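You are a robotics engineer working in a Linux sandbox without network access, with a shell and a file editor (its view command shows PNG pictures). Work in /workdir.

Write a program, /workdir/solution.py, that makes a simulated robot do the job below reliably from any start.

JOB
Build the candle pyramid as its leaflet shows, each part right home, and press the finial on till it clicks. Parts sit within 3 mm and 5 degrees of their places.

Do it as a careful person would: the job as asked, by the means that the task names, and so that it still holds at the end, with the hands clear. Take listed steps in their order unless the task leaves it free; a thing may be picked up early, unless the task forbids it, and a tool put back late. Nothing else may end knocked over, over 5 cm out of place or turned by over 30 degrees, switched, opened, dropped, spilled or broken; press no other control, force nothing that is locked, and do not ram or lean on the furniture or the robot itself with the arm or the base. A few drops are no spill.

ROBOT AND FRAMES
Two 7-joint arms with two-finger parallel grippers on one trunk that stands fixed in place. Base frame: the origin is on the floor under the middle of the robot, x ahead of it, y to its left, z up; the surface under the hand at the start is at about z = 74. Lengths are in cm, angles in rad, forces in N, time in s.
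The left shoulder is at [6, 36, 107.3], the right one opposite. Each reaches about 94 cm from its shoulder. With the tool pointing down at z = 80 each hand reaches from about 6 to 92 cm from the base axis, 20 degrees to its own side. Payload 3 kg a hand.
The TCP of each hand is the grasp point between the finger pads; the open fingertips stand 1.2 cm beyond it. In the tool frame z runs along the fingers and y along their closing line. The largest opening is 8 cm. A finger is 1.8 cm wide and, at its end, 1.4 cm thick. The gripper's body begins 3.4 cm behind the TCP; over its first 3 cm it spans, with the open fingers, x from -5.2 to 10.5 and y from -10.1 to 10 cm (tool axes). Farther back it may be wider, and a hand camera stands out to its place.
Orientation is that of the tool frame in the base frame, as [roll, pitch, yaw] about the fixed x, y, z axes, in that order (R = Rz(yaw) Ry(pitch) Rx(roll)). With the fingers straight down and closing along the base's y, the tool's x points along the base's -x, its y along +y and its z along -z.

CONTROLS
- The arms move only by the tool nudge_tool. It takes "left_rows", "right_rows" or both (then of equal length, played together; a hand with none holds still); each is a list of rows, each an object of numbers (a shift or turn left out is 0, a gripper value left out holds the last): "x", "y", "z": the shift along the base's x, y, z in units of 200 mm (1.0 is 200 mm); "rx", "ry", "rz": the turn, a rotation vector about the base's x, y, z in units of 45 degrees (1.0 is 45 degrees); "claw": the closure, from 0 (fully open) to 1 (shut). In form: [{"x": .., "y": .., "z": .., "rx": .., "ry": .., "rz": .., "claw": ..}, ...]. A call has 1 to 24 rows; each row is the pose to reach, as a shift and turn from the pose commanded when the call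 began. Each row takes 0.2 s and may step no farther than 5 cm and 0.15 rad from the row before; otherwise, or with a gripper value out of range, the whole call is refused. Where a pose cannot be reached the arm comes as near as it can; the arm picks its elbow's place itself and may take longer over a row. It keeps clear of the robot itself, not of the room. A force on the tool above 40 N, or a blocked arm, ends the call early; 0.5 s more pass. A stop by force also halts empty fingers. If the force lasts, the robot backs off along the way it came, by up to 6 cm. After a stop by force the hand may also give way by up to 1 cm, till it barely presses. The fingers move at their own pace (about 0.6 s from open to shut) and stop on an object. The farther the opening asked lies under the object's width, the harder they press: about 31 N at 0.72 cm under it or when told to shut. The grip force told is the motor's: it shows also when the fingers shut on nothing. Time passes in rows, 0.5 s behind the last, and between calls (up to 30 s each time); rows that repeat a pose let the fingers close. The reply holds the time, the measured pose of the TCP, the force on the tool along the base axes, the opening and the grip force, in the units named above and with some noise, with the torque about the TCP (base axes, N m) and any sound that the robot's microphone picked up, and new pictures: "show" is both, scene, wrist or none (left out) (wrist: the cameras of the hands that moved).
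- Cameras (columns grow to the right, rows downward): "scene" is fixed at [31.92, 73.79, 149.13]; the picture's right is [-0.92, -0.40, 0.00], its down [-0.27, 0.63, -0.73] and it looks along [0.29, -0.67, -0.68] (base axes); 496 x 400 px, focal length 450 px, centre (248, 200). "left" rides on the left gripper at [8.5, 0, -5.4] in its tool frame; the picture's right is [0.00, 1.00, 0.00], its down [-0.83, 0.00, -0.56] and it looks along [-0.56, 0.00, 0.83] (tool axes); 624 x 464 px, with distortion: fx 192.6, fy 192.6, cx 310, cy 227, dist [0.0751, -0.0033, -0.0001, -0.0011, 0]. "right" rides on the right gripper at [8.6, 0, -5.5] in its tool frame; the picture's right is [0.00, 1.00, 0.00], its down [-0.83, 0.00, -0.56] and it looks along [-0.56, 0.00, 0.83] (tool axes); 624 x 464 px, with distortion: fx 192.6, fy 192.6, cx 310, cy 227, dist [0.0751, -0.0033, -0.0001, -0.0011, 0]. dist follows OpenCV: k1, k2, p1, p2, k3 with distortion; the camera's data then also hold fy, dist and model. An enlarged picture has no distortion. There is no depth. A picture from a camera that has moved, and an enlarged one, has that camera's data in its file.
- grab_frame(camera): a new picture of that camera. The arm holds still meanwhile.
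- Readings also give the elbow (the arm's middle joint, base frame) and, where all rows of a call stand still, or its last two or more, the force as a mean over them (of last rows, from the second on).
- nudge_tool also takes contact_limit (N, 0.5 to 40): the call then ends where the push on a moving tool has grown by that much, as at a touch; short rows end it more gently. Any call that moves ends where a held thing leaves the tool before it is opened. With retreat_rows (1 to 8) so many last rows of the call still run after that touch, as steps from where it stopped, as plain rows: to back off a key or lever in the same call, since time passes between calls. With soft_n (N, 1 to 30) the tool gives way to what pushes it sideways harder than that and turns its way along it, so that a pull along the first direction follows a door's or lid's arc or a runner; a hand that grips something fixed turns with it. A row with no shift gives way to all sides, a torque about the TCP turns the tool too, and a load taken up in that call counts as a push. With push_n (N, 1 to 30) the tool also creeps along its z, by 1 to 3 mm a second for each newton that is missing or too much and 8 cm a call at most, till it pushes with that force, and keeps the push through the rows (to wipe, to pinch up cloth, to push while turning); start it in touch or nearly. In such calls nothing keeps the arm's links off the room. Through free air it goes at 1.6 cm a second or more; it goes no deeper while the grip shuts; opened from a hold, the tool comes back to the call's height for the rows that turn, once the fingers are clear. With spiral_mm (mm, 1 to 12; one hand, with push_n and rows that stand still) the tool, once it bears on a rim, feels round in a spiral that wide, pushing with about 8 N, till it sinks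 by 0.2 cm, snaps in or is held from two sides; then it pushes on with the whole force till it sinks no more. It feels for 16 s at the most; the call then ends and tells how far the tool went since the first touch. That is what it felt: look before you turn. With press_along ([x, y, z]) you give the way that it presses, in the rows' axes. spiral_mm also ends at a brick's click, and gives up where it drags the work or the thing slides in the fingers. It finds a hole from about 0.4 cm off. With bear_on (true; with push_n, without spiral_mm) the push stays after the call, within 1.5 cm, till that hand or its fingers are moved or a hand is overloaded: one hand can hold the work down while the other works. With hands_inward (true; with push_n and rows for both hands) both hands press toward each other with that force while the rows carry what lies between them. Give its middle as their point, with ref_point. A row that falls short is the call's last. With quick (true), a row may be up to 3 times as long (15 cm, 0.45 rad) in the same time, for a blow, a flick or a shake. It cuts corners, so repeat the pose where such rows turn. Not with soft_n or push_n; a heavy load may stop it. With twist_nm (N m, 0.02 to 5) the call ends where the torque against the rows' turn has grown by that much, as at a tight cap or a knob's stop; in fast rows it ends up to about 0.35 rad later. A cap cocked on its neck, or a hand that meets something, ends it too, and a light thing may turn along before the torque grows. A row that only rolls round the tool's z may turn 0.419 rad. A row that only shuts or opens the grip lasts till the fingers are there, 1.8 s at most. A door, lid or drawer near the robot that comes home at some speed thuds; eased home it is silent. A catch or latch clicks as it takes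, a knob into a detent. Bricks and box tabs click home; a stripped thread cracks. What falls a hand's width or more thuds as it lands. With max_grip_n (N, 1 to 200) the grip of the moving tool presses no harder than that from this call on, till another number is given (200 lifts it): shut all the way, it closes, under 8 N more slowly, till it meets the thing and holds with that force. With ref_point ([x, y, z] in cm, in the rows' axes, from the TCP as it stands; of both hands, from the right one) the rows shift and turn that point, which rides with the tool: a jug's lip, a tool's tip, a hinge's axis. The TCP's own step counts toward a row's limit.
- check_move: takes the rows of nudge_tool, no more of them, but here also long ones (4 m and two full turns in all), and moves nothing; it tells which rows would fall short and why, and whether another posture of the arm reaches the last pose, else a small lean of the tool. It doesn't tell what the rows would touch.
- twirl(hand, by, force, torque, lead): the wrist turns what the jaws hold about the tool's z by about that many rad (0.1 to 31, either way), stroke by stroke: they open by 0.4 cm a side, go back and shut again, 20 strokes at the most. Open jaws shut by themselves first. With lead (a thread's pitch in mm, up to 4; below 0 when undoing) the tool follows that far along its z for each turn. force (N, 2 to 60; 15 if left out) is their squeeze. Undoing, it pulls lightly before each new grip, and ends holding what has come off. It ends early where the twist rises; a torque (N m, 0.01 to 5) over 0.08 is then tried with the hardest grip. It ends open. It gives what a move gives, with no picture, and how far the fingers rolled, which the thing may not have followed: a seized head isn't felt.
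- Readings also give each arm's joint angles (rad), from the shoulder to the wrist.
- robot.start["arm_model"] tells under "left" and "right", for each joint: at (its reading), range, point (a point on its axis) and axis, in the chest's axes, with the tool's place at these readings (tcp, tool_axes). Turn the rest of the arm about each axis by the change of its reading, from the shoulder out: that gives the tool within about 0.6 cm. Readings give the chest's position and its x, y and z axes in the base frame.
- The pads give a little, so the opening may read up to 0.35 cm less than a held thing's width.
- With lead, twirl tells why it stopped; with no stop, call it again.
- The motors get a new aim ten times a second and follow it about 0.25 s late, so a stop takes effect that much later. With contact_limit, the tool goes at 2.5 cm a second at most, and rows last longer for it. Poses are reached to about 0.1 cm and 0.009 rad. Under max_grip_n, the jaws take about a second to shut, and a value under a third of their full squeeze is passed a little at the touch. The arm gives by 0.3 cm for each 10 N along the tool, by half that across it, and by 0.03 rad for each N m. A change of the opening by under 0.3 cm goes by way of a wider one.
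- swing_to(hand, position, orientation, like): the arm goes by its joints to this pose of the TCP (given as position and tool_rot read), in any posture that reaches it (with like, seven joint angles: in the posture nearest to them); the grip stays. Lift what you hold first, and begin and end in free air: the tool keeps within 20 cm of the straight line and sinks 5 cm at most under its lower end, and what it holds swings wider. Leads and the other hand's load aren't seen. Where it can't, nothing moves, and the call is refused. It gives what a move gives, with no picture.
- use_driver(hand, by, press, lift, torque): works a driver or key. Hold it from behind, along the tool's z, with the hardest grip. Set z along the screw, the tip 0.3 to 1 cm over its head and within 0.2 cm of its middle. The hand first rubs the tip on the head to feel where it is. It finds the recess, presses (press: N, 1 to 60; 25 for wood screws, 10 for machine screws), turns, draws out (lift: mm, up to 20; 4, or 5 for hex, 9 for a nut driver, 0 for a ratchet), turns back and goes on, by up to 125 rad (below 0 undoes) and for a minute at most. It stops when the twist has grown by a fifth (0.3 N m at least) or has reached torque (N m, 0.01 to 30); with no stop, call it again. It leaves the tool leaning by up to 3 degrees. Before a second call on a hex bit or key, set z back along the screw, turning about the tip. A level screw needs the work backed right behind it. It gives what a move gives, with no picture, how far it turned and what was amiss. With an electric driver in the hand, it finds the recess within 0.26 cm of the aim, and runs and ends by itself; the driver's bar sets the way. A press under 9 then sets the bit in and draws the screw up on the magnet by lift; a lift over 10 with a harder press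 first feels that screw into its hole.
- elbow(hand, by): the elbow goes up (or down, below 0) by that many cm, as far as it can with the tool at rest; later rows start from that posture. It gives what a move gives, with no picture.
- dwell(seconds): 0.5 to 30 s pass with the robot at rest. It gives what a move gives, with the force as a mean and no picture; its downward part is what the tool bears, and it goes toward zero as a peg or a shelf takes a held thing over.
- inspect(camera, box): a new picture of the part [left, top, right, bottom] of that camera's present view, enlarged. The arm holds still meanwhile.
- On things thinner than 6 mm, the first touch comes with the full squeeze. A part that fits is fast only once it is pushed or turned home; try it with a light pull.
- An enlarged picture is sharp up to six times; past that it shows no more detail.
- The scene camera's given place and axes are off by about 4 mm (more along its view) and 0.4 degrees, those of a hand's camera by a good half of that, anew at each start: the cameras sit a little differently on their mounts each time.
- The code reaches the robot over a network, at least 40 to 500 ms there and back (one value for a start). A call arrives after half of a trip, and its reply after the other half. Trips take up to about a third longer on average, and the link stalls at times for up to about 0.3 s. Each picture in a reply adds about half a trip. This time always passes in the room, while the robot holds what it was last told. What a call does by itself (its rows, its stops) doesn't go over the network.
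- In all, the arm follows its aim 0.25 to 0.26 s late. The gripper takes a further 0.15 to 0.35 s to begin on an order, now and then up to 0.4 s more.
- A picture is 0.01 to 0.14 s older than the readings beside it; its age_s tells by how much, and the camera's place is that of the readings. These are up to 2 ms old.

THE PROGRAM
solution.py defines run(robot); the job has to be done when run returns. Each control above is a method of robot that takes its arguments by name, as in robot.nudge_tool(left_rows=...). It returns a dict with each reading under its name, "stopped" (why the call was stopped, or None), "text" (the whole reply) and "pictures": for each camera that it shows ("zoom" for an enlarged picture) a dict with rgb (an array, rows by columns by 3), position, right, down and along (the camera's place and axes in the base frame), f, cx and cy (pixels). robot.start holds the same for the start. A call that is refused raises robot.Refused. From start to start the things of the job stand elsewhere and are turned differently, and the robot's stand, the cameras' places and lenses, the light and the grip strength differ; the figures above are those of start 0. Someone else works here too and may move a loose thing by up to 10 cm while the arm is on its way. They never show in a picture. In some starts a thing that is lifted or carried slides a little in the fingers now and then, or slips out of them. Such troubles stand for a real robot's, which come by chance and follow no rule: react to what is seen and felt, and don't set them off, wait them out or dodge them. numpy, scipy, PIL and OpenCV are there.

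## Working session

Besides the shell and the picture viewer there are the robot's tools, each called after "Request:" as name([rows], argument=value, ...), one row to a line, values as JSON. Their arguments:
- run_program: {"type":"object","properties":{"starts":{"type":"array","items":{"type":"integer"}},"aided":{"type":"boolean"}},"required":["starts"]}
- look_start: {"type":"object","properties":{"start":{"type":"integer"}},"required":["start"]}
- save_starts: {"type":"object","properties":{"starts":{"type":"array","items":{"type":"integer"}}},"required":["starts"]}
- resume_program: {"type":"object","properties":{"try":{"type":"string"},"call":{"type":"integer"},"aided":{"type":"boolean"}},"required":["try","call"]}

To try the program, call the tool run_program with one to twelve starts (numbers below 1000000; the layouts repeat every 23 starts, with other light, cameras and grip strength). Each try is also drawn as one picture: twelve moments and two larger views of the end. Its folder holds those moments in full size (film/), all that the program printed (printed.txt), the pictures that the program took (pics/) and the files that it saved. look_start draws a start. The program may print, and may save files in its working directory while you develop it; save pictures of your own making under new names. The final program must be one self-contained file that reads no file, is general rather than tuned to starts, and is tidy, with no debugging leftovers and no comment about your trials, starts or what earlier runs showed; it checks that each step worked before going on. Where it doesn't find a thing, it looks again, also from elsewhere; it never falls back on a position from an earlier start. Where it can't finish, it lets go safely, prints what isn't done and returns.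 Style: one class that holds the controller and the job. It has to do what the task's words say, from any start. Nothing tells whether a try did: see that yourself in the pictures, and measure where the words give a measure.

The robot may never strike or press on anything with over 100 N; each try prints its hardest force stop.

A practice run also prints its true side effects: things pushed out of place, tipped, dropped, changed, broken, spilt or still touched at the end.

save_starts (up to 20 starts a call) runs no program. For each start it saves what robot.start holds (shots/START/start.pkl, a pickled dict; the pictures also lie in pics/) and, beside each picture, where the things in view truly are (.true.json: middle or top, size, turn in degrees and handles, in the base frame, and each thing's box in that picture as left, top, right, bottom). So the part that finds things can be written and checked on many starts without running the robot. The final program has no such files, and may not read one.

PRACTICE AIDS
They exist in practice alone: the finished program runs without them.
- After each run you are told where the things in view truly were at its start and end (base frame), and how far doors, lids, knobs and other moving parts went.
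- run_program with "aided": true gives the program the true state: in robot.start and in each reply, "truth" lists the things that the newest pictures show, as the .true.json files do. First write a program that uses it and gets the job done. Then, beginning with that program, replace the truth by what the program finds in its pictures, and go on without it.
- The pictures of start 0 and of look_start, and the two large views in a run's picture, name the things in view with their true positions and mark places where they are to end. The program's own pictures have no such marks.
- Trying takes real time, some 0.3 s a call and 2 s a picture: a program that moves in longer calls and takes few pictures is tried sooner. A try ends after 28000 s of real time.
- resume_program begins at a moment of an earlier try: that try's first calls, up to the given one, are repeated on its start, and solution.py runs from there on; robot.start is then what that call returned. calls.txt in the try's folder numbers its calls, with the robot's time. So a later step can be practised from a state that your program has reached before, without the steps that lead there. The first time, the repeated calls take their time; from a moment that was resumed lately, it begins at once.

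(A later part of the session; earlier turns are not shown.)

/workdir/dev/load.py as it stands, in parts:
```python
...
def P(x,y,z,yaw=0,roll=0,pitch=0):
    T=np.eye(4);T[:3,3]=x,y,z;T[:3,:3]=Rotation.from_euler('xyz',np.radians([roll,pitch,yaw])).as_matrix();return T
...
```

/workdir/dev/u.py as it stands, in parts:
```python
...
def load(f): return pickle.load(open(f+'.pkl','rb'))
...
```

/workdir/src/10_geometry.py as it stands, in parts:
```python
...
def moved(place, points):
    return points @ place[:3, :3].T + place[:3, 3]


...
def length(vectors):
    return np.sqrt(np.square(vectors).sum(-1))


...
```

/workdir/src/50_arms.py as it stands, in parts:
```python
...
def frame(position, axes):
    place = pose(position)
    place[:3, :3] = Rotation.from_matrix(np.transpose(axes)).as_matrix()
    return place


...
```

```bash
cd /workdir && cat dev/load.py dev/old.py dev/t_search.py dev/exp_assembly.py dev/cal0.py dev/tile.py; ls runs runs/010_start0 runs/012_start0 | head -80
```

```text
import glob,pickle,time,sys,os
for _f in sorted(glob.glob('/workdir/src/*.py')): exec(compile(open(_f).read(),_f,'exec'))
np.set_printoptions(suppress=True,precision=2,linewidth=170)
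def P(x,y,z,yaw=0,roll=0,pitch=0):
    T=np.eye(4);T[:3,3]=x,y,z;T[:3,:3]=Rotation.from_euler('xyz',np.radians([roll,pitch,yaw])).as_matrix();return T
def show(T): return '(%.2f %.2f %.2f | %.1f %.1f %.1f)'%(*T[:3,3],*np.degrees(Rotation.from_matrix(T[:3,:3]).as_euler('xyz')))
def draw(v,bodies,s=1,others=(),colour=(255,255,0),im=None):
    if im is None: im=np.ascontiguousarray(cv2.resize(v.rgb[:,:,::-1],None,fx=s,fy=s,interpolation=cv2.INTER_CUBIC))
    for shape,place in bodies:
        i=outline_points(shape,place,v.place[:3,3],[*others,*v.hands],700); u,_=pixels_of(v,moved(place,shape.edges[i,0]))
        for a in (u+.5)*s-.5:
            if abs(a).max()<5000: cv2.circle(im,(int(a[0]*16),int(a[1]*16)),11,colour,-1,cv2.LINE_AA,4)
    return im
def sheet(ims,cols,f='/tmp/a.png',w=468):
    o=[]
    for im in ims:
        h=int(w*464/624); s=min(w/im.shape[1],h/im.shape[0]); im=cv2.resize(im,None,fx=s,fy=s,interpolation=cv2.INTER_AREA if s<1 else cv2.INTER_CUBIC); c=np.zeros((h,w,3),np.uint8); c[:im.shape[0],:im.shape[1]]=im[:h,:w]; o.append(c)
    while len(o)%cols:o.append(o[0]*0)
    cv2.imwrite(f,np.vstack([np.hstack(o[i:i+cols]) for i in range(0,len(o),cols)]))
exec(open('/workdir/dev/load.py').read())
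E0=np.array([-0.002,-0.004,-0.907,.002,-.011,-.002,.119,.023,-.09,-.002,-.004,0,-.012,.07,-.012])
FING=make_shape(prism(0,[(-.1,1.35),(-.1,-.7),(0.8,-2.2),(0.8,-3.5),(2.6,-3.5),(2.6,-2.0),(1.6,-.4),(1.6,1.35)],-1.1,1.1,ACROSS_X))
def V(name,E=E0):
    d=pickle.load(open('/workdir/runs/'+name+'.pkl','rb')); p=d['pic']; r=d['read']; tools={}
    for h in('left','right'):
        H=np.eye(4);H[:3,:3]=Rotation.from_euler('xyz',r[h+'_tool_rot']).as_matrix();H[:3,3]=r[h+'_position']; tools[h]=H
    h=min(tools,key=lambda h:length(moved(tools[h],np.array([8.5,0,-5.4]))-p['position'])); i=int(h=='right'); e=E[6*i:6*i+6]
    T=np.eye(4); T[:3,:3]=Rotation.from_matrix(np.array([p['right'],p['down'],p['along']]).T).as_matrix(); T[:3,3]=p['position']
    v=Record(given=T,place=shifted(T@pose(e[:3],e[3:]),i*E[12:]),f=p['f'],centre=np.array([p['cx'],p['cy']]),rgb=p['rgb'],smooth=cv2.GaussianBlur(p['rgb'].astype(np.float32),(0,0),0.8),hands=[],name=name,hand=h,d=d,codes=None,ridges=None)
    w=r[h+'_width']/2; v.hands=[(FING,tools[h]@pose((0,w,0))),(FING,tools[h]@spin(np.pi)@pose((0,w,0)))]
    return v
exec(open('/workdir/dev/old.py').read())
import json
def prep(vs):
    for h in('left','right'):
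        n=table_tone([v for v in vs if v.hand==h])
        for v in vs:
            if v.hand==h:
                v.codes=colour_codes(v,n); v.ridges=ridge_maps(v); v.clear=painted(v,v.hands)==0; v.clear[[0,-1]]=v.clear[:,[0,-1]]=False; v.claimed=np.zeros(v.clear.shape,np.uint16)
def run(st,verbose=False):
    vs=[V('010_start%d/s%d'%(st,i),E0 if st==0 else np.zeros(15)) for i in range(4)]
    prep(vs); found=[]; area=np.zeros(MAP_SHAPE,bool); area[(MAP_SPOTS[...,0]>38)&(MAP_SPOTS[...,0]<100)&(abs(MAP_SPOTS[...,1]-3)<62)]=True
    for kind,n in[(BASE,1),(VANE_TRAY,1),(CANDLE_TRAY,1),(LEAFLET,1),(TURNTABLE,1),(BAR,1),(HUB,1),(VANE,6),(TREE,1),(TOADSTOOL,1),(ACORN,1),(FINIAL,1)]:
        t=time.process_time()
        B=[(k.shape,T) for k,T in found]; floor=cv2.erode(height_map([(k.shape,T) for k,T in found if k in(BASE,VANE_TRAY,CANDLE_TRAY)],74),disc(.3))
        for v in vs: v.claimed=painted(v,B)
        g=guesses(kind,vs,floor,area,8+3*n); t1=time.process_time()-t; res=[]
        for T in g[:2*n+2]:
            f=fit_shape(kind.shape,T,vs,B,.5,[.5,.5,.25,.1,.1,.2] if kind.shape.radius<10 else [1,1,.05,.003,.003,.1]); res.append((f.quality,colour_match(kind.shape,f.place,vs,B),f.place,likeness(kind.shape,f.place[None],vs,.18)[0]))
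        res.sort(key=lambda r:-r[0]*r[1]); k=0; o=[]
        for q,c,T,l in res:
            dup=any(kk is kind and length(moved(T,kind.mark)-moved(TT,kind.mark))<(2 if n>1 else kind.shape.radius) for kk,TT in found)
            if dup: continue
            o.append('%s%.2f/%.2f/%.2f'%('' if k<n else '!',q,c,l))
            if k<n: found.append((kind,T))
            k+=1
        if verbose: print(kind.name,'%.1f %.1f'%(t1,time.process_time()-t),*o,show(found[-1][1]))
        else: print(kind.name[:5],*o[:n+1],end='; ')
    print(); B=[(k.shape,T) for k,T in found]
    return [draw(v,B,others=B) for v in vs]
if __name__=='__main__':
    ims=run(0,True)+run(1,True)
    sheet(ims,4,w=520)
def run(robot):
    c=Ctl2(robot); L,R='left','right'; rad=np.radians
    def up(h,z=104): c.go(h,[c.cmd[h][0][0],c.cmd[h][0][1],z])
    def say(n,h):
        t=c.last['text']; extra=[l[:230] for l in t.split('\n') if not l.startswith(('left_','right_','chest','t:','left joints','right joints','stopped in row')) and l.strip()]
        print(n,np.round(c.last[h+'_position'],2).tolist(),'F',c.last[h+'_force'],'T',c.last[h+'_torque'],'w',c.last[h+'_width'],'S' if c.last['stopped'] else '',*extra)
    def go(h,p=None,Rm=None,**kw):
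        import io,contextlib
        with contextlib.redirect_stdout(io.StringIO()): return c.go(h,p,Rm,**kw)
    def pick(n,h,T,Rm,claw,back=8,z=104):
        T=np.array(T,float); go(h,[T[0],T[1],z],Rm,claw=claw); go(h,T+[0,0,back]); go(h,T+[0,0,1.5],hold=1); go(h,T,step=.5,hold=1,contact_limit=8); say(n+' at',h)
        go(h,claw=1.0,hold=3); say(n+' shut',h); go(h,T+[0,0,2],step=1); up(h,z)
    def still(h,**kw):
        c.last=robot.nudge_tool(**{h+'_rows':[{}]*4},**kw); c.cmd[h]=(c.pose(h)[0],c.cmd[h][1])
    def put(n,h,T,Rm,depth,z=104,push=10):
        T=np.array(T,float); go(h,[T[0],T[1],z],Rm); go(h,T+[0,0,depth+1],hold=2); c.at(h,T+[0,0,-2],5,n+'_over')
        go(h,T-[0,0,.4],step=.3,contact_limit=4); say(n+' touch %.2f'%(c.last[h+'_position'][2]-T[2]),h); c.cmd[h]=(c.cmd[h][0],Rm)
        if c.last[h+'_position'][2]-T[2]>.35:
            still(h,push_n=push,spiral_mm=4); say(n+' spiral %.2f'%(c.last[h+'_position'][2]-T[2]),h)
        still(h,push_n=push); say(n+' push %.2f'%(c.last[h+'_position'][2]-T[2]),h)
    def pull(n,h):
        p=c.cmd[h][0].copy(); Rm=c.cmd[h][1]; go(h,p+[0,0,.8],step=.2,contact_limit=5,hold=2); say(n+' pull',h); go(h,p+[0,0,.1],Rm,step=.3,contact_limit=12)
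    def twist(n,h,a=.3):
        Rm=c.cmd[h][1]; p=c.cmd[h][0]; go(h,p+[0,0,.1],Rot.from_rotvec([0,0,a]).as_matrix()@Rm,twist_nm=.15,hold=2); say(n+' twist %s'%c.last[h+'_tool_rot'],h); c.at(h,B+[0,0,4],8,n+'_tw'); go(h,p,Rm,twist_nm=.15)
    def leave(h,claw,z=104): go(h,claw=claw,hold=3); go(h,c.cmd[h][0]+[0,0,3],step=1.5); up(h,z)
    def photo(n,h,yaw,zc=6,r=13,d=36): c.look(h,B+[0,0,zc],d,yaw,0.3,n,r)
    B=np.array([65.95,10.08,76.19]); HL,HR=[50,36,106],[50,-30,106]
    # finial
    go(L,HL)
    pick('fin',R,[51.7,-.45,75.5],down(np.pi/2,-rad(45)),.45)
    c.at(R,c.cmd[R][0],2.5,'fin_own')
    go(R,[49,-35,95],down(0,rad(45))); go(R,[49,-35,78],hold=1); go(R,[49,-35,75.8],step=.3,contact_limit=4); say('fin down',R); FZ=c.last['right_position'][2]
    leave(R,.45); c.look(R,[49,-35,75],22,0,0,'fin_stand',3); go(R,HR,down())
    # turntable
    pick('tt',L,[64.63,42.28,88.7],down(),.5,z=106)
    go(R,[52,-14,106],down(np.pi/2,0)); go(R,[52,-14,103],down(np.pi/2,0.97),hold=2)
    go(L,[52,20,112],down(-np.pi/2,.9),hold=2); c.at(R,c.cmd[L][0]+c.cmd[L][1][:,2]*13.8,5,'tt_under'); c.at(L,c.cmd[L][0]+c.cmd[L][1][:,2]*10,7,'tt_own')
    go(L,[52,20,110],down()); go(R,[52,-14,106],down(np.pi/2,0)); go(R,HR,down())
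    put('tt',L,B+[0,0,13.99],down(rad(-18.3)),2.9,z=108); twist('tt',L); pull('tt',L); leave(L,.5); photo('a1',L,0)
    # acorn
    pick('acorn',L,[51.03,17.5,76.9],down(0,rad(35)),.4,z=100); c.at(L,c.cmd[L][0],3.5,'acorn_own')
    put('acorn',L,B+[-4,0,.96+2.9],down(0,rad(35)),1.2,z=100); pull('acorn',L)
    go(L,claw=.45,hold=3); c.at(L,B+[-3,0,3],6,'a2'); go(L,c.cmd[L][0]+[-4,0,6]); up(L)
    # candles
    for i,(p,q,y) in enumerate([((76.25,30.43),(-6.59,5.53),-40),((76.57,35.94),(-6.59,-5.53),40)]):
        pick('candle',L,[*p,79.85],down(),.65,z=104); put(f'candle{i}',L,B+[*q,4.8+.17],down(rad(y)),1.5)
        if i==0: pull('candle',L)
        leave(L,.65)
    for i,(p,q,y) in enumerate([((63.74,31.22),(0,7.8),-50),((69.74,30.86),(0,-7.8),50)]):
        pick('pillar',L,[*p,87],down(),.55,z=108); put(f'pillar{i}',L,B+[*q,11.94-1.34],down(rad(y)),1.4,z=108)
        if i==0: pull('pillar',L)
        leave(L,.55,108)
    photo('a3',L,0); photo('a3b',L,-1); go(L,HL,down())
    a=rad(132.2)
    pick('bar',R,[73.85+4*np.cos(a),-27.8+4*np.sin(a),76.25],down(a),.4); c.at(R,c.cmd[R][0],5,'bar_own')
    put('bar',R,B+[0,4,11.01+1.37],down(np.pi/2),6.3); pull('bar',R); leave(R,.4); photo('a4',R,0.6,12)
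    pick('hub',R,[60.01,-41.49,75.4],down(),0.0); c.at(R,c.cmd[R][0],4,'hub_own')
    put('hub',R,B+[0,0,14.27+1.4],down(rad(-16.1)),3); twist('hub',R); pull('hub',R); leave(R,0.0); photo('a5',R,0.3,16,5,22)
    pick('vane',R,[56.08,-9.17,77.9],down(-np.pi/2),.65); c.at(R,c.cmd[R][0],5,'vane_own')
    go(L,[48,16,108],down(-np.pi/2,0)); go(L,[48,14,107],down(-np.pi/2,0.97),hold=2)
    for i,Rm in enumerate([down(0),down(0,.0)@Rot.from_euler('x',.9).as_matrix(),down(-np.pi/2),down(np.pi/2,.6)]):
        go(R,[48,-14,110],Rm,hold=2); c.at(L,c.cmd[R][0]+Rm@[-2.5,0,1],6,f'vane_h{i}'); c.at(L,c.cmd[R][0]+Rm@[1,0,1],2.5,f'vane_p{i}')
    go(R,[50,-14,106],down()); go(L,[48,16,108],down(-np.pi/2,0)); go(L,HL,down())
    put('vane',R,B+[0,-3.7,16.07+1.25],down(-np.pi/2),1.1); pull('vane',R); leave(R,.65); photo('a6',R,0.3,16,9,26)
    pick('fin',R,[49,-35,76.45],down(),.3); c.at(R,c.cmd[R][0],2.5,'fin_own2')
    put('fin',R,B+[0,0,16.07+2.45],down(0),1.2,push=8)
    for f in(14,20,28): still(R,push_n=f); say('fin %d'%f,R)
    pull('fin',R); leave(R,.3); photo('a7',R,0.3,16,7,24)
    V=Rot.from_euler('xyz',rad([-39.6,8,156.4])); G=np.array([76.19,-14.09,76.169])+V.apply([1.7,0,.57])
    for roll in(20,0):
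        Rm=Rot.from_euler('xyz',rad([-roll,8,156.4])).as_matrix()@down(np.pi)
        T=G-.4*Rm[:,2]; go(R,[68,-18,102],down(0)); pick(f'loose{roll}',R,T,Rm,.55,z=86); say('held',R); c.at(R,c.cmd[R][0],5,f'loose{roll}_own')
        go(R,T+[0,0,2]); go(R,T,step=.3,contact_limit=3); leave(R,.55,90); c.at(R,G,7,f'loose{roll}_after')
    go(R,HR,down())
import sys; sys.path.insert(0,'/workdir/dev')
from u import *
exec(open('/workdir/src/00_head.py').read()); exec(open('/workdir/src/10_geometry.py').read())
import os
E0=np.load('/workdir/dev/cal0.npy') if os.path.exists('/workdir/dev/cal0.npy') else np.array([-0.002,-0.004,-0.907,.002,-.011,-.002,.119,.023,-.09,-.002,-.004,0,-.012,.07,-.012])
def view(name,E=E0,h=None):
    d=load('/workdir/runs/'+name); p=dict(d['pic'])
    if h is None: h=min(('left','right'),key=lambda h:np.linalg.norm(tool(d,h)[0]+tool(d,h)[1]@CAM-p['position']))
    i=int(h=='right'); Q=camR(p); e=E[6*i:6*i+6]
    p['position']=p['position']+Q@e[:3]+i*E[12:15]; Q=Q@Rot.from_rotvec(e[3:]).as_matrix(); p.update(right=Q[:,0],down=Q[:,1],along=Q[:,2],hand=h,d=d,name=name)
    return p
def bp(name,pts,z,s=0.75,o=(0,0)):
    v=view(name); return np.array([onplane(v,((a-o[0])/s,(b-o[1])/s),[0,0,z],UP)[:2] for a,b in pts])
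import sys,cv2,numpy as np,os
# tile.py out cols [w] files...
out=sys.argv[1];cols=int(sys.argv[2]);w=int(sys.argv[3]);fs=sys.argv[4:]
ims=[]
for f in fs:
    im=cv2.imread(f); h=int(w*464/624); s=min(w/im.shape[1],h/im.shape[0])
    im=cv2.resize(im,None,fx=s,fy=s,interpolation=cv2.INTER_AREA if s<1 else cv2.INTER_CUBIC)
    c=np.zeros((h,w,3),np.uint8); c[:im.shape[0],:im.shape[1]]=im[:h,:w]
    cv2.putText(c,'/'.join(f.split('/')[-2:])[:-4][-30:],(3,13),0,0.45,(0,255,255),1); ims.append(c)
while len(ims)%cols: ims.append(np.zeros_like(ims[0]))
cv2.imwrite(out,np.vstack([np.hstack(ims[i:i+cols]) for i in range(0,len(ims),cols)]))
runs:
003_start0
004_start0
005_start0
006_start3
007_start1
008_start1
009_start0
010_start0
010_start1
010_start10
010_start11
010_start2
010_start3
010_start4
010_start5
010_start6
010_start7
010_start8
010_start9
011_start0
012_start0

runs/010_start0:
calls.txt
film
film.png
leaf.pkl
leaf.png
pics
printed.txt
s0.pkl
s0.png
s1.pkl
s1.png
s2.pkl
s2.png
s3.pkl
s3.png
solution.py

runs/012_start0:
a1.pkl
a1.png
a2.pkl
a2.png
a3.pkl
a3.png
a3b.pkl
a3b.png
a4.pkl
a4.png
a5.pkl
a5.png
a6.pkl
a6.png
a7.pkl
a7.png
acorn_over.pkl
acorn_over.png
acorn_own.pkl
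acorn_own.png
bar_over.pkl
bar_over.png
bar_own.pkl
bar_own.png
calls.txt
candle0_over.pkl
candle0_over.png
candle1_over.pkl
candle1_over.png
film
film.png
fin_over.pkl
fin_over.png
fin_own.pkl
fin_own.png
fin_own2.pkl
fin_own2.png
fin_stand.pkl
```

View /workdir/start0/pics/000_scene.png

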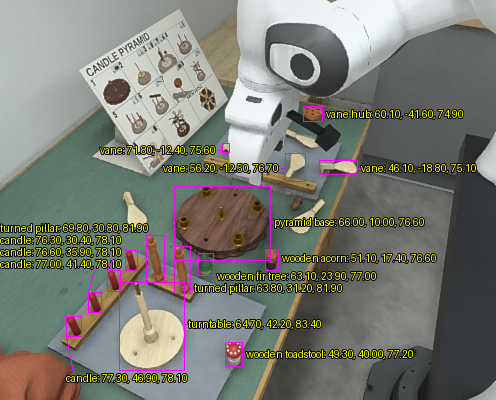

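```bash
cd /workdir && python dev/tile.py /tmp/a.png 2 624 runs/010_start0/s0.png runs/010_start0/s1.png runs/010_start0/s2.png runs/010_start0/s3.png; python dev/tile.py /tmp/b.png 4 400 runs/012_start0/{a1,a2,a3,a4,tt_under,tt_own,acorn_own,acorn_over,candle0_over,pillar0_over,bar_own,bar_over,hub_own,vane_own,vane_h0,vane_p0}.png; cat runs/012_start0/printed.txt | cut -c1-220 | head -70; cat shots/0/pics/000_scene.true.json | head -c 1500
```

```text
fin at [51.68, -0.51, 76.81] F [-1.5, -0.9, -0.2] T [-0.02, -0.01, 0.01] w 4.41 S
fin shut [51.58, -0.48, 76.81] F [0.4, 0.0, -0.4] T [-0.01, 0.03, 0.04] w 1.86 
fin down [49.11, -34.95, 76.36] F [-0.3, -1.0, 3.3] T [-0.07, -0.01, -0.01] w 1.87  right hand out of reach, approached as far as the arm can: row 8 (row 8: joint 5 at its end (1 is at the shoulder); short by 0.4 cm and 
tt at [64.69, 42.41, 88.71] F [0.5, 0.0, 0.7] T [-0.03, -0.03, 0.03] w 3.99 
tt shut [64.68, 42.42, 88.69] F [0.0, 0.0, -0.6] T [0.03, -0.02, 0.01] w 1.11 
tt touch 2.76 [66.01, 10.12, 92.94] F [-0.7, -0.1, 0.6] T [-0.02, -0.04, -0.01] w 1.11 S
tt spiral 2.60 [66.0, 10.19, 92.78] F [-1.2, -0.3, 7.6] T [-0.15, 0.13, 0.01] w 1.11  the left tool went since the first touch: [0.0, 0.04, -0.16]
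tt push 2.60 [66.03, 10.18, 92.78] F [-1.5, -0.5, 10.1] T [-0.08, 0.11, -0.02] w 1.11 
tt twist [-3.138, 0.001, 3.122] [65.95, 10.24, 92.31] F [1.4, -1.6, -1.3] T [-0.25, -0.15, 0.02] w 1.11 
tt pull [65.98, 10.28, 93.03] F [0.4, 0.1, -0.8] T [-0.02, -0.02, -0.01] w 1.11 
acorn at [50.92, 17.68, 76.44] F [0.2, 1.1, 0.0] T [0.0, 0.02, -0.01] w 4.81 
acorn shut [50.92, 17.67, 76.39] F [0.1, -0.1, 0.3] T [0.03, 0.01, 0.01] w 2.64 
acorn touch -0.59 [61.86, 10.16, 79.46] F [-0.5, 0.0, -0.2] T [-0.02, 0.0, 0.0] w 2.64 S
acorn push -0.61 [61.95, 10.09, 79.44] F [-5.4, 1.0, 7.2] T [0.03, 0.01, 0.02] w 2.64 
acorn pull [62.13, 10.22, 79.87] F [-1.8, -0.1, -1.2] T [-0.02, 0.03, -0.02] w 2.64 
candle at [76.4, 30.4, 81.38] F [0.0, -0.8, 4.6] T [0.09, 0.29, 0.01] w 2.77 S
candle shut [76.38, 30.41, 81.41] F [-0.1, -0.6, 5.5] T [0.05, 0.4, 0.01] w 1.24 
candle0 touch 3.07 [59.37, 15.69, 84.23] F [-0.1, -0.2, -0.4] T [0.0, -0.02, 0.0] w 1.25 S stops so far: 1, the hardest at 40 N
candle0 spiral 3.09 [59.33, 15.66, 84.25] F [2.8, 0.5, 9.9] T [0.05, -0.2, 0.02] w 1.28  the left tool went since the first touch: [-0.08, -0.02, 0.01] stops so far: 1, the hardest at 40 N
candle0 push 3.08 [59.33, 15.66, 84.24] F [1.4, 1.1, 8.1] T [0.06, -0.08, 0.01] w 1.28  stops so far: 1, the hardest at 40 N
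candle pull [59.19, 15.73, 84.58] F [-0.4, -0.1, -0.4] T [0.0, -0.02, 0.01] w 1.28  stops so far: 1, the hardest at 40 N
candle at [76.49, 35.97, 79.38] F [0.9, 0.3, 0.1] T [0.04, 0.06, -0.02] w 2.78  stops so far: 1, the hardest at 40 N
candle shut [76.49, 35.98, 79.4] F [0.1, 0.4, 0.9] T [-0.02, -0.01, 0.02] w 1.34  stops so far: 1, the hardest at 40 N
candle1 touch 1.13 [59.16, 4.48, 82.29] F [-0.1, 0.5, 0.1] T [-0.04, 0.02, -0.01] w 1.34 S stops so far: 1, the hardest at 40 N
candle1 spiral -0.27 [59.34, 4.23, 80.89] F [-0.1, 0.6, 1.3] T [0.0, 0.0, 0.0] w 1.34 S the left tool went since the first touch: [0.18, -0.26, -1.4] stops so far: 1, the hardest at 40 N
candle1 push -0.28 [59.35, 4.22, 80.88] F [-2.1, 2.0, 10.3] T [0.06, 0.06, 0.02] w 1.34  stops so far: 1, the hardest at 40 N
pillar at [63.72, 31.13, 86.55] F [0.6, 0.8, 0.0] T [0.0, -0.02, 0.0] w 3.62  stops so far: 1, the hardest at 40 N
pillar shut [63.72, 31.14, 86.56] F [0.1, -0.1, -0.1] T [-0.03, 0.0, 0.0] w 1.73  stops so far: 1, the hardest at 40 N
pillar0 touch 0.89 [66.01, 17.89, 87.68] F [0.4, -0.6, 0.4] T [-0.01, -0.05, 0.04] w 1.73 S stops so far: 1, the hardest at 40 N
pillar0 spiral -0.55 [65.79, 17.62, 86.24] F [-0.1, -0.6, 0.1] T [0.01, 0.03, 0.02] w 1.73 S the left tool went since the first touch: [-0.24, -0.29, -1.46] stops so far: 1, the hardest at 40 N
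pillar0 push -0.56 [65.84, 17.57, 86.23] F [-1.0, 1.4, 8.5] T [0.12, 0.12, -0.04] w 1.73  stops so far: 1, the hardest at 40 N
pillar pull [65.8, 17.58, 86.57] F [0.6, 0.8, -0.4] T [-0.02, 0.02, 0.0] w 1.73  stops so far: 1, the hardest at 40 N
pillar at [69.73, 30.88, 86.53] F [0.2, 0.3, -0.3] T [-0.01, -0.01, -0.05] w 3.66  stops so far: 1, the hardest at 40 N
pillar shut [69.73, 30.88, 86.53] F [-0.3, -0.9, -0.2] T [-0.02, -0.02, -0.02] w 1.74  stops so far: 1, the hardest at 40 N
pillar1 touch 0.91 [65.91, 2.17, 87.7] F [-0.2, -0.6, -0.6] T [0.0, -0.01, 0.01] w 1.74 S stops so far: 1, the hardest at 40 N
pillar1 spiral -0.51 [65.95, 1.89, 86.28] F [-0.7, -0.3, 1.0] T [0.03, 0.04, -0.01] w 1.74 S the left tool went since the first touch: [0.07, -0.29, -1.39] stops so far: 1, the hardest at 40 N
pillar1 push -0.51 [65.97, 1.84, 86.28] F [-2.3, 1.9, 9.3] T [0.15, 0.14, 0.0] w 1.74  stops so far: 1, the hardest at 40 N
bar at [71.13, -24.9, 76.68] F [-0.1, -0.9, -0.1] T [0.01, -0.03, 0.0] w 4.79  stops so far: 1, the hardest at 40 N
bar shut [71.13, -24.9, 76.69] F [0.5, -0.5, -0.4] T [-0.01, -0.02, 0.0] w 2.34  stops so far: 1, the hardest at 40 N
bar touch 0.40 [65.97, 14.05, 88.97] F [0.1, 0.7, 1.4] T [-0.03, -0.02, -0.02] w 2.34 S stops so far: 1, the hardest at 40 N
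bar spiral 0.39 [66.0, 14.02, 88.96] F [-0.3, -0.1, 9.1] T [-0.08, 0.05, 0.0] w 2.34  the right tool went since the first touch: [0.0, -0.04, 0.0] stops so far: 1, the hardest at 40 N
bar push 0.39 [66.0, 14.03, 88.96] F [-0.9, 0.7, 9.9] T [-0.03, 0.07, 0.02] w 2.34  stops so far: 1, the hardest at 40 N
bar pull [65.96, 14.02, 89.18] F [0.2, -1.1, -0.6] T [0.04, -0.03, 0.02] w 2.34  stops so far: 1, the hardest at 40 N
hub at [60.03, -41.55, 75.22] F [-0.9, -0.1, 0.3] T [0.08, 0.02, 0.02] w 8.0 S stops so far: 1, the hardest at 40 N
hub shut [60.03, -41.55, 75.22] F [-0.8, -0.2, 0.1] T [-0.01, -0.02, -0.01] w 5.87  stops so far: 1, the hardest at 40 N
STOP stopped in row 7 (right hand): the held thing left the tool; the commanded pose is now the measured one
hub touch 2.76 [66.1, 10.15, 94.62] F [-0.6, 1.1, 0.1] T [0.01, 0.0, 0.02] w 0.0 S stops so far: 1, the hardest at 40 N
hub spiral 2.77 [66.1, 10.3, 94.63] F [-1.2, -0.3, 8.0] T [0.0, 0.04, -0.04] w 0.0  the right tool went since the first touch: [0.03, 0.16, 0.01] stops so far: 1, the hardest at 40 N
hub push 2.77 [66.14, 10.26, 94.63] F [0.2, -0.7, 10.0] T [-0.05, 0.04, 0.01] w 0.0  stops so far: 1, the hardest at 40 N
hub twist [3.138, 0.004, -3.126] [66.16, 10.28, 94.6] F [-0.8, -1.0, 7.9] T [-0.05, 0.03, 0.04] w 0.0  stops so far: 1, the hardest at 40 N
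hub pull [66.11, 10.24, 94.83] F [0.3, -0.2, 1.1] T [-0.03, -0.01, 0.02] w 0.0  stops so far: 1, the hardest at 40 N
vane at [55.95, -9.26, 77.92] F [0.6, -2.0, 2.5] T [-0.02, -0.09, -0.06] w 2.8 S stops so far: 1, the hardest at 40 N
vane shut [55.96, -9.23, 77.96] F [0.8, 0.0, 1.2] T [0.02, 0.0, -0.01] w 1.12  stops so far: 1, the hardest at 40 N
vane touch -0.39 [65.93, 6.41, 93.12] F [0.7, 0.5, 0.2] T [0.01, 0.03, -0.01] w 1.12  stops so far: 1, the hardest at 40 N
vane push -2.10 [65.96, 6.44, 91.41] F [-1.0, 0.1, -0.2] T [0.02, 0.0, -0.01] w 1.12  stops so far: 1, the hardest at 40 N
vane pull [65.97, 6.42, 92.2] F [0.4, 0.6, 0.0] T [-0.03, 0.0, 0.0] w 1.12  stops so far: 1, the hardest at 40 N
fin at [49.03, -35.1, 76.55] F [-0.9, 0.2, 0.2] T [0.01, 0.01, 0.03] w 5.62  stops so far: 1, the hardest at 40 N
fin shut [49.03, -35.11, 76.55] F [0.0, 0.3, -0.2] T [0.02, -0.01, 0.0] w 0.0  stops so far: 1, the hardest at 40 N
fin touch -0.09 [66.01, 10.04, 94.62] F [0.5, -0.4, -0.3] T [0.01, 0.0, 0.02] w 0.0 S stops so far: 1, the hardest at 40 N
fin push -0.09 [66.0, 10.07, 94.62] F [0.2, 0.0, 8.5] T [-0.01, -0.01, -0.01] w 0.0  stops so far: 1, the hardest at 40 N
fin 14 [66.02, 10.08, 94.62] F [-0.9, 0.1, 14.7] T [-0.05, 0.02, 0.03] w 0.0  stops so far: 1, the hardest at 40 N
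fin 20 [66.06, 10.09, 94.62] F [-1.2, -1.5, 20.7] T [-0.06, 0.04, -0.02] w 0.0  stops so far: 1, the hardest at 40 N
fin 28 [66.12, 10.14, 94.62] F [-2.1, -1.5, 27.3] T [-0.1, 0.03, -0.04] w 0.0  stops so far: 1, the hardest at 40 N
fin pull [65.99, 10.08, 94.62] F [0.2, 0.8, 16.0] T [-0.04, -0.02, -0.03] w 0.0  stops so far: 1, the hardest at 40 N
loose20 at [74.29, -13.95, 77.22] F [0.5, -0.6, 0.1] T [0.02, 0.03, 0.02] w 3.54 S stops so far: 1, the hardest at 40 N
loose20 shut [74.3, -13.95, 77.36] F [0.0, -0.2, 2.4] T [0.03, -0.01, -0.01] w 1.12  stops so far: 1, the hardest at 40 N
held [74.29, -13.91, 85.84] F [-0.4, 1.1, -1.1] T [-0.03, 0.02, 0.0] w 1.12  stops so far: 1, the hardest at 40 N
loose0 at [74.24, -13.51, 76.78] F [0.2, 0.2, 0.4] T [0.04, 0.03, 0.03] w 3.61  stops so far: 1, the hardest at 40 N
loose0 shut [74.23, -13.51, 76.77] F [0.2, -1.0, -0.4] T [-0.03, -0.03, -0.01] w 1.53  stops so far: 1, the hardest at 40 N
held [74.26, -13.47, 86.02] F [0.3, 0.2, 0.2] T [0.01, -0.01, 0.0] w 1.53  stops so far: 1, the hardest at 40 N
{"time_s": 0.0, "things": [{"name": "pyramid base", "centre": [66.0, 10.0, 76.6], "size": [21.4, 21.4, 5.2], "yaw": -90.0, "tilt": 0, "foot_top_z": [74.0, 79.2], "box": [174, 186, 270, 260]}, {"name": "turntable", "centre": [64.7, 42.2, 83.4], "size": [11.6, 11.6, 17.0], "yaw": -71.0, "tilt": 0, "foot_top_z": [74.9, 91.9], "box": [119, 282, 184, 370]}, {"name": "wooden fir tree", "centre": [63.1, 23.9, 77.0], "size": [3.0, 3.0, 6.0], "yaw": -2.0, "tilt": 0, "foot_top_z": [74.0, 80.0], "box": [198, 253, 213, 275]}, {"name": "wooden toadstool", "centre": [49.3, 40.0, 77.2], "size": [2.9, 2.9, 4.6], "yaw": 90.0, "tilt": 0, "foot_top_z": [74.9, 79.4], "box": [225, 342, 242, 366]}, {"name": "wooden acorn", "centre": [51.1, 17.4, 76.6],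 "size": [2.8, 2.8, 5.2], "yaw": 68.0, "tilt": 0, "foot_top_z": [74.0, 79.2], "box": [265, 249, 278, 270]}, {"name": "candle", "centre": [77.3, 46.9, 78.1], "size": [1.4, 1.4, 6.5], "yaw": -93.0, "tilt": 0, "foot_top_z": [74.9, 81.4], "box": [66, 316, 81, 336]}, {"name": "candle", "centre": [77.0, 41.4, 78.1], "size": [1.4, 1.4, 6.5], "yaw": -93.0, "tilt": 0, "foot_top_z": [74.9, 81.4], "box": [88, 292, 101, 312]}, {"name": "candle", "centre": [76.6, 35.9, 78.1], "size": [1.4, 1.4, 6.5], "yaw": -93.0, "tilt": 0, "foot_top_z": [74.9, 81.4], "box": [107, 270, 120, 291]}, {"name": "candle", "centre": [76.3, 30.4, 78.1], "size": [1.4, 1.4, 6.5], "yaw": -93.0, "tilt": 0, "foot_top_z": [74.9, 81.4], "box": [125, 250, 137, 270]}, {"name": "turned pillar", "
```

View /tmp/a.png

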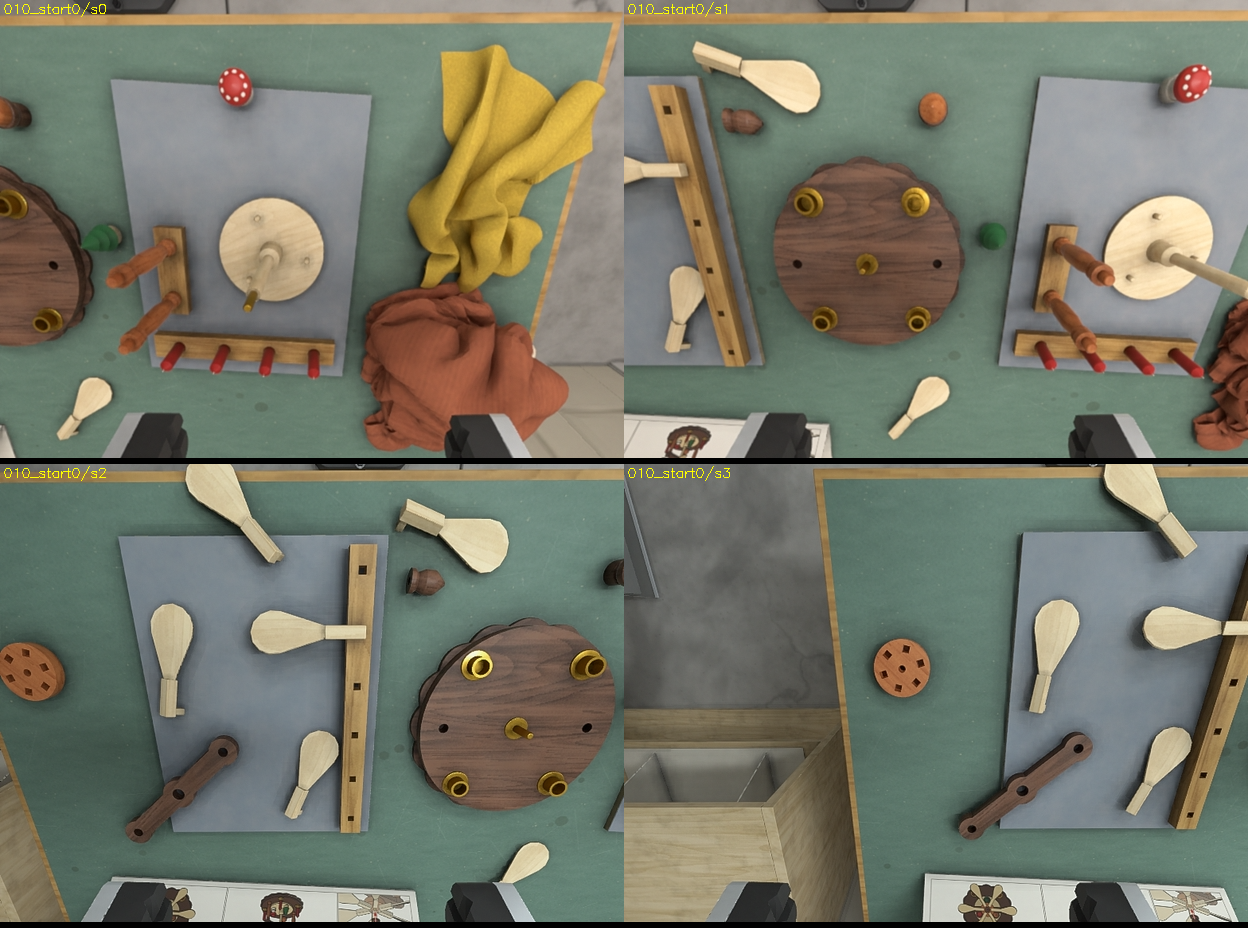

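View /tmp/b.png

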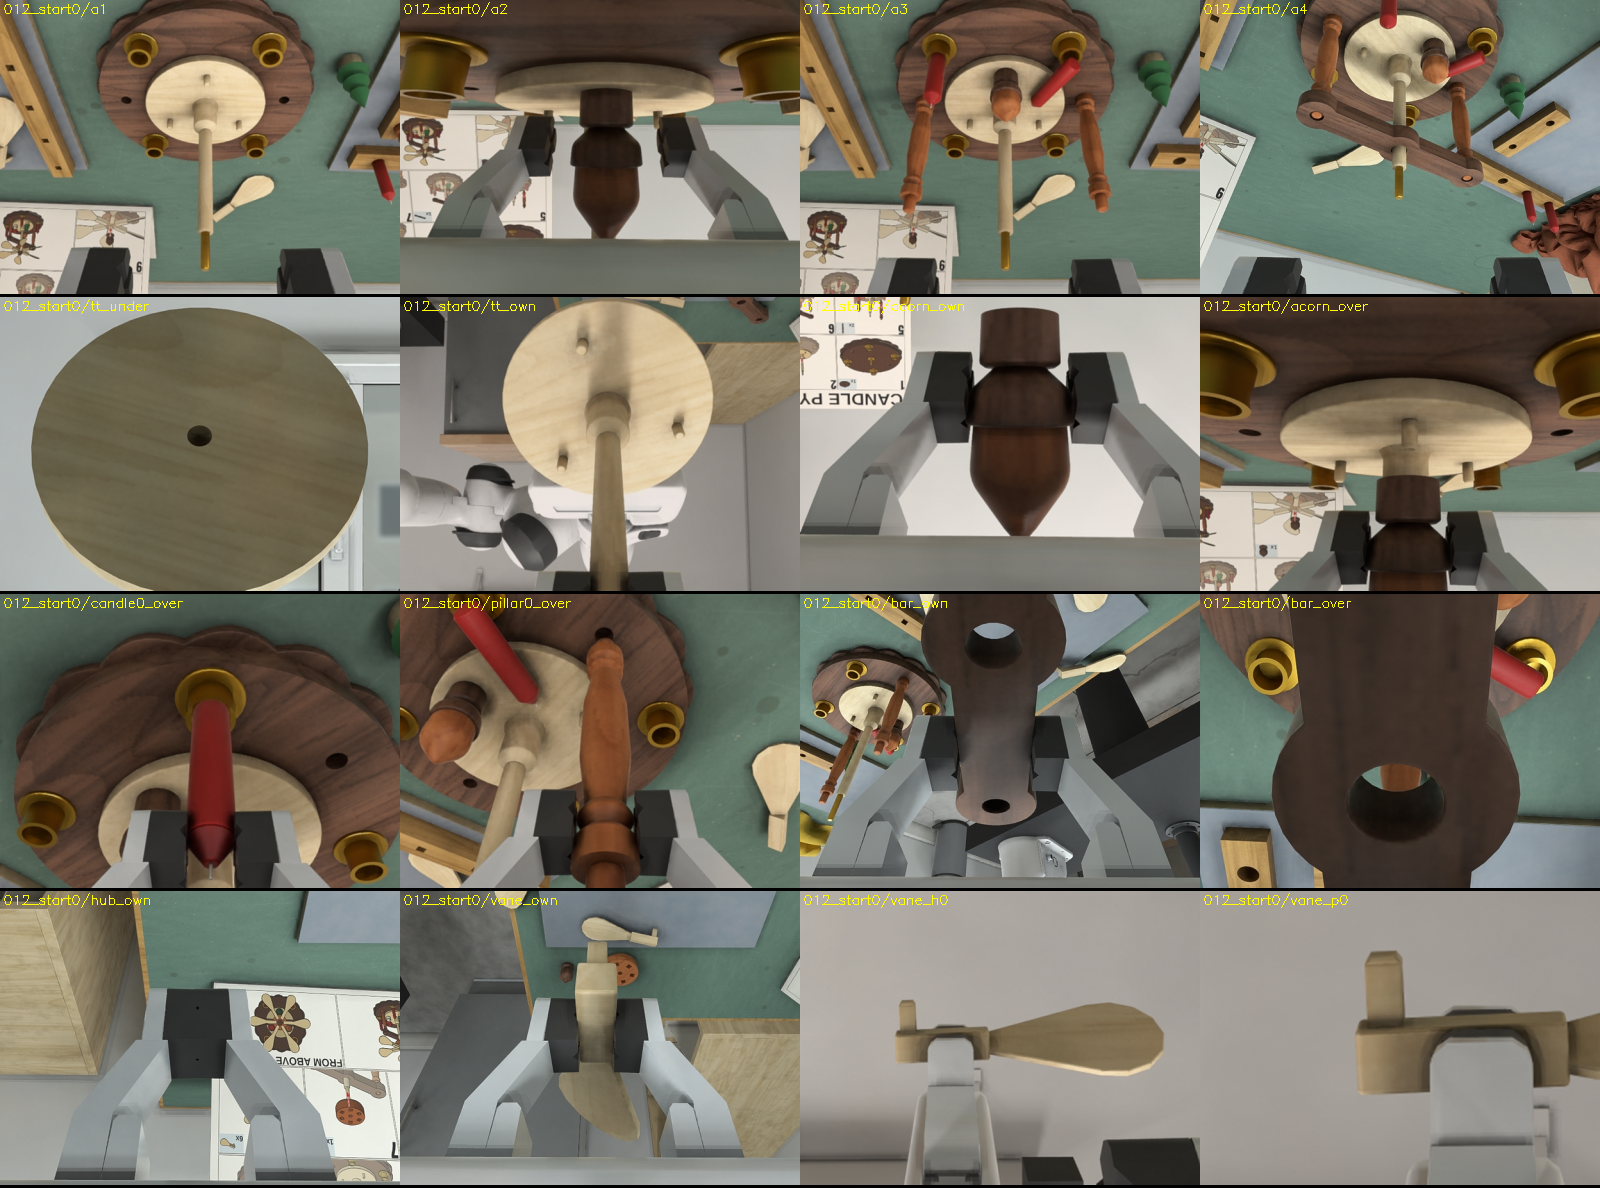

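```bash
cd /workdir && cat > /tmp/c.py <<'E'
exec(open('/workdir/dev/load.py').read())
import json
rows={'left':[],'right':[]}
for f in sorted(glob.glob('runs/012_start0/*.pkl'),key=os.path.getmtime):
    d=pickle.load(open(f,'rb'))
    if 'pic' not in d: continue
    p=d['pic']; r=d['read']; C=frame(p['position'],[p['right'],p['down'],p['along']])
    T={h:P(*r[h+'_position'],*np.degrees(r[h+'_tool_rot'])[[2,0,1]]) for h in rows}
    h=min(T,key=lambda h:length(moved(T[h],np.array([8.5,0,-5.4]))-C[:3,3])); rows[h].append((os.path.basename(f),T[h],C,p['f'],p['cx'],p['cy'],p['rgb'].shape))
for h,R in rows.items():
    A=np.vstack([np.c_[t[:3,:3],np.eye(3)] for _,t,c,*_ in R]); y=np.concatenate([c[:3,3]-t[:3,3] for _,t,c,*_ in R]); x=np.linalg.lstsq(A,y,rcond=None)[0]
    print(h,x); res=(y-A@x).reshape(-1,3); M=Rotation.from_matrix([t[:3,:3].T@c[:3,:3] for _,t,c,*_ in R]); m=M.mean()
    for (n,t,c,*o),e,q in zip(R,res,(m.inv()*M).as_rotvec()): print('  %-18s'%n,e*10,q*1000,np.round(o[:3]),o[3])
print(sorted({(t['foot_top_z'][0]) for f in glob.glob('shots/*/pics/000_scene.true.json') for t in json.load(open(f))['things'] if t['name']=='pyramid base'}))
s=pickle.load(open('shots/3/start.pkl','rb')); print({k:v for k,v in s['pictures']['left'].items() if k!='rgb'}); print(s.keys())
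E
python /tmp/c.py; grep -n "inspect" runs/012_start0/calls.txt | head -3
```

```text
left [ 8.51 -0.   -5.4  -0.02  0.08 -0.  ]
  tt_own.pkl         [-0.12 -0.09 -0.05] [ 0.36 -0.15 -0.65] [584. 319. 274.] (458, 624, 3)
  tt_over.pkl        [0.02 0.02 0.1 ] [ 0.04 -0.67  0.48] [656. 310. 193.] (458, 624, 3)
  tt_tw.pkl          [ 0.01 -0.27 -0.05] [ 0.61 -0.01 -0.49] [561. 318. 308.] (458, 624, 3)
  a1.pkl             [0.33 0.56 0.42] [ 1.76 -0.04  1.43] [637. 311. 220.] (458, 624, 3)
  acorn_own.pkl      [-0.18 -0.25  0.13] [ 0.56 -0.8   0.89] [614. 336. -76.] (458, 624, 3)
  acorn_over.pkl     [-0.    0.02 -0.26] [ 0.47 -0.89  1.57] [496. 318. 203.] (458, 624, 3)
  a2.pkl             [ 0.08  0.12 -0.26] [0.44 0.06 1.27] [408. 317.  74.] (458, 624, 3)
  candle0_over.pkl   [ 0.14 -0.03 -0.11] [ 0.03 -0.78  0.73] [625. 321. 174.] (458, 624, 3)
  candle1_over.pkl   [-0.16  0.04  0.16] [0.44 1.33 0.56] [590. 324. 143.] (458, 624, 3)
  pillar0_over.pkl   [-0.31  0.14 -0.11] [ 0.09 -1.36 -1.28] [575. 313. 154.] (458, 624, 3)
  pillar1_over.pkl   [ 0.13  0.15 -0.1 ] [-1.13  0.43  0.59] [586. 324. 148.] (458, 624, 3)
  a3.pkl             [-0.1  -0.25  0.14] [0.5  0.89 0.77] [632. 310. 237.] (458, 624, 3)
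  a3b.pkl            [-0.1  -0.08  0.14] [ 0.35 -0.78 -0.98] [628. 311. 235.] (458, 624, 3)
  vane_h0.pkl        [0.02 0.04 0.01] [-0.53  0.33 -0.6 ] [1436.  212.    7.] (458, 624, 3)
  vane_p0.pkl        [0.02 0.04 0.01] [-0.53  0.33 -0.65] [3234.  388. -273.] (458, 624, 3)
  vane_h1.pkl        [ 0.02 -0.06  0.01] [-0.58  0.43 -0.6 ] [1459.  210.   -8.] (458, 624, 3)
  vane_p1.pkl        [ 0.02 -0.06  0.01] [-0.63  0.33 -0.65] [3234.  379. -298.] (458, 624, 3)
  vane_h2.pkl        [ 0.12  0.04 -0.09] [-0.58  0.23 -0.55] [1532.  304.    8.] (458, 624, 3)
  vane_p2.pkl        [ 0.02  0.04 -0.09] [-0.53  0.23 -0.55] [3234.  304. -290.] (458, 624, 3)
  vane_h3.pkl        [ 0.02 -0.06  0.01] [-0.53  0.43 -0.65] [1334.  308.  -55.] (458, 624, 3)
  vane_p3.pkl        [ 0.02 -0.06  0.01] [-0.63  0.48 -0.65] [3234.  304. -240.] (458, 624, 3)
right [ 8.56  0.   -5.46 -0.01  0.    0.02]
  fin_own.pkl        [ 0.08 -0.06  0.02] [-1.01  0.48 -0.61] [ 888.  314. -171.] (458, 624, 3)
  fin_stand.pkl      [-0.07 -0.04 -0.31] [ 0.19 -0.36 -0.23] [1700.  316.  247.] (458, 624, 3)
  tt_under.pkl       [-0.21  0.08 -0.17] [-2.1   0.57  2.63] [1479.  308.   46.] (458, 624, 3)
  bar_own.pkl        [ 0.08 -0.17  0.16] [-3.02 -0.69  1.42] [469. 308.  61.] (458, 624, 3)
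  bar_over.pkl       [-0.12 -0.1   0.09] [-1.81  1.51  1.06] [801. 316. 292.] (458, 624, 3)
  a4.pkl             [-0.08 -0.17  0.19] [0.11 1.75 0.6 ] [637. 313. 226.] (458, 624, 3)
  hub_own.pkl        [ 0.96  0.56 -0.5 ] [ 0.73 -0.38 -0.68] [556. 313.  -1.] (458, 624, 3)
  hub_over.pkl       [-0.08 -0.02 -0.14] [ 1.13 -0.12 -0.36] [655. 313. 199.] (458, 624, 3)
  hub_tw.pkl         [ 0.15 -0.02  0.1 ] [ 1.53  0.42 -0.54] [616. 319. 353.] (458, 624, 3)
  a5.pkl             [ 0.29 -0.13 -0.11] [0.58 0.26 0.84] [996. 314. 211.] (458, 624, 3)
  vane_own.pkl       [-0.44  0.2   0.02] [-1.07 -1.33 -2.21] [462. 310.  40.] (458, 624, 3)
  vane_over.pkl      [-0.1  -0.03 -0.01] [-1.58 -2.35 -1.1 ] [593. 308. 156.] (458, 624, 3)
  a6.pkl             [-0.13 -0.04  0.  ] [ 1.21 -0.02  0.83] [670. 311. 234.] (458, 624, 3)
  fin_own2.pkl       [ 0.08 -0.13  0.2 ] [ 1.27  1.03 -0.1 ] [ 899.  328. -132.] (458, 624, 3)
  fin_over.pkl       [-0.22 -0.03  0.  ] [ 0.77  1.44 -0.19] [601. 311. 152.] (458, 624, 3)
  a7.pkl             [-0.11  0.   -0.3 ] [-0.39  0.14  0.24] [793. 308. 221.] (458, 624, 3)
  loose20_own.pkl    [-0.22  0.19 -0.05] [-0.52 -0.26 -0.42] [446. 306.  41.] (458, 624, 3)
  loose20_after.pkl  [-0.14 -0.05  0.43] [ 1.22 -0.29  0.43] [638. 446. 382.] (458, 624, 3)
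  loose0_own.pkl     [ 0.04 -0.17  0.04] [ 1.26 -0.9  -0.83] [457. 320.  39.] (458, 624, 3)
  loose0_after.pkl   [0.24 0.13 0.34] [ 1.51 -0.9  -0.77] [663. 313. 389.] (458, 624, 3)
[74.0]
{'position': array([ 41.58,  17.89, 114.08]), 'right': array([-0.,  1.,  0.]), 'down': array([0.83, 0.  , 0.56]), 'along': array([ 0.56,  0.  , -0.83]), 'f': 192.6, 'cx': 310.0, 'cy': 227.0, 'fy': 192.6, 'dist': array([ 0.08, -0.  , -0.  , -0.  ,  0.  ]), 'model': 'radial', 'age_s': 0.047}
dict_keys(['stopped', 'text', 't', 'left_position', 'left_tool_rot', 'left_force', 'left_torque', 'left_width', 'left_gripper_force', 'left_joint angles', 'left_elbow', 'right_position', 'right_tool_rot', 'right_force', 'right_torque', 'right_width', 'right_gripper_force', 'right_joint angles', 'right_elbow', 'chest position', 'chest axes', 'pictures', 'arm_model'])
9:9 13.7 s inspect
17:17 30.1 s inspect
29:29 50.7 s inspect
```

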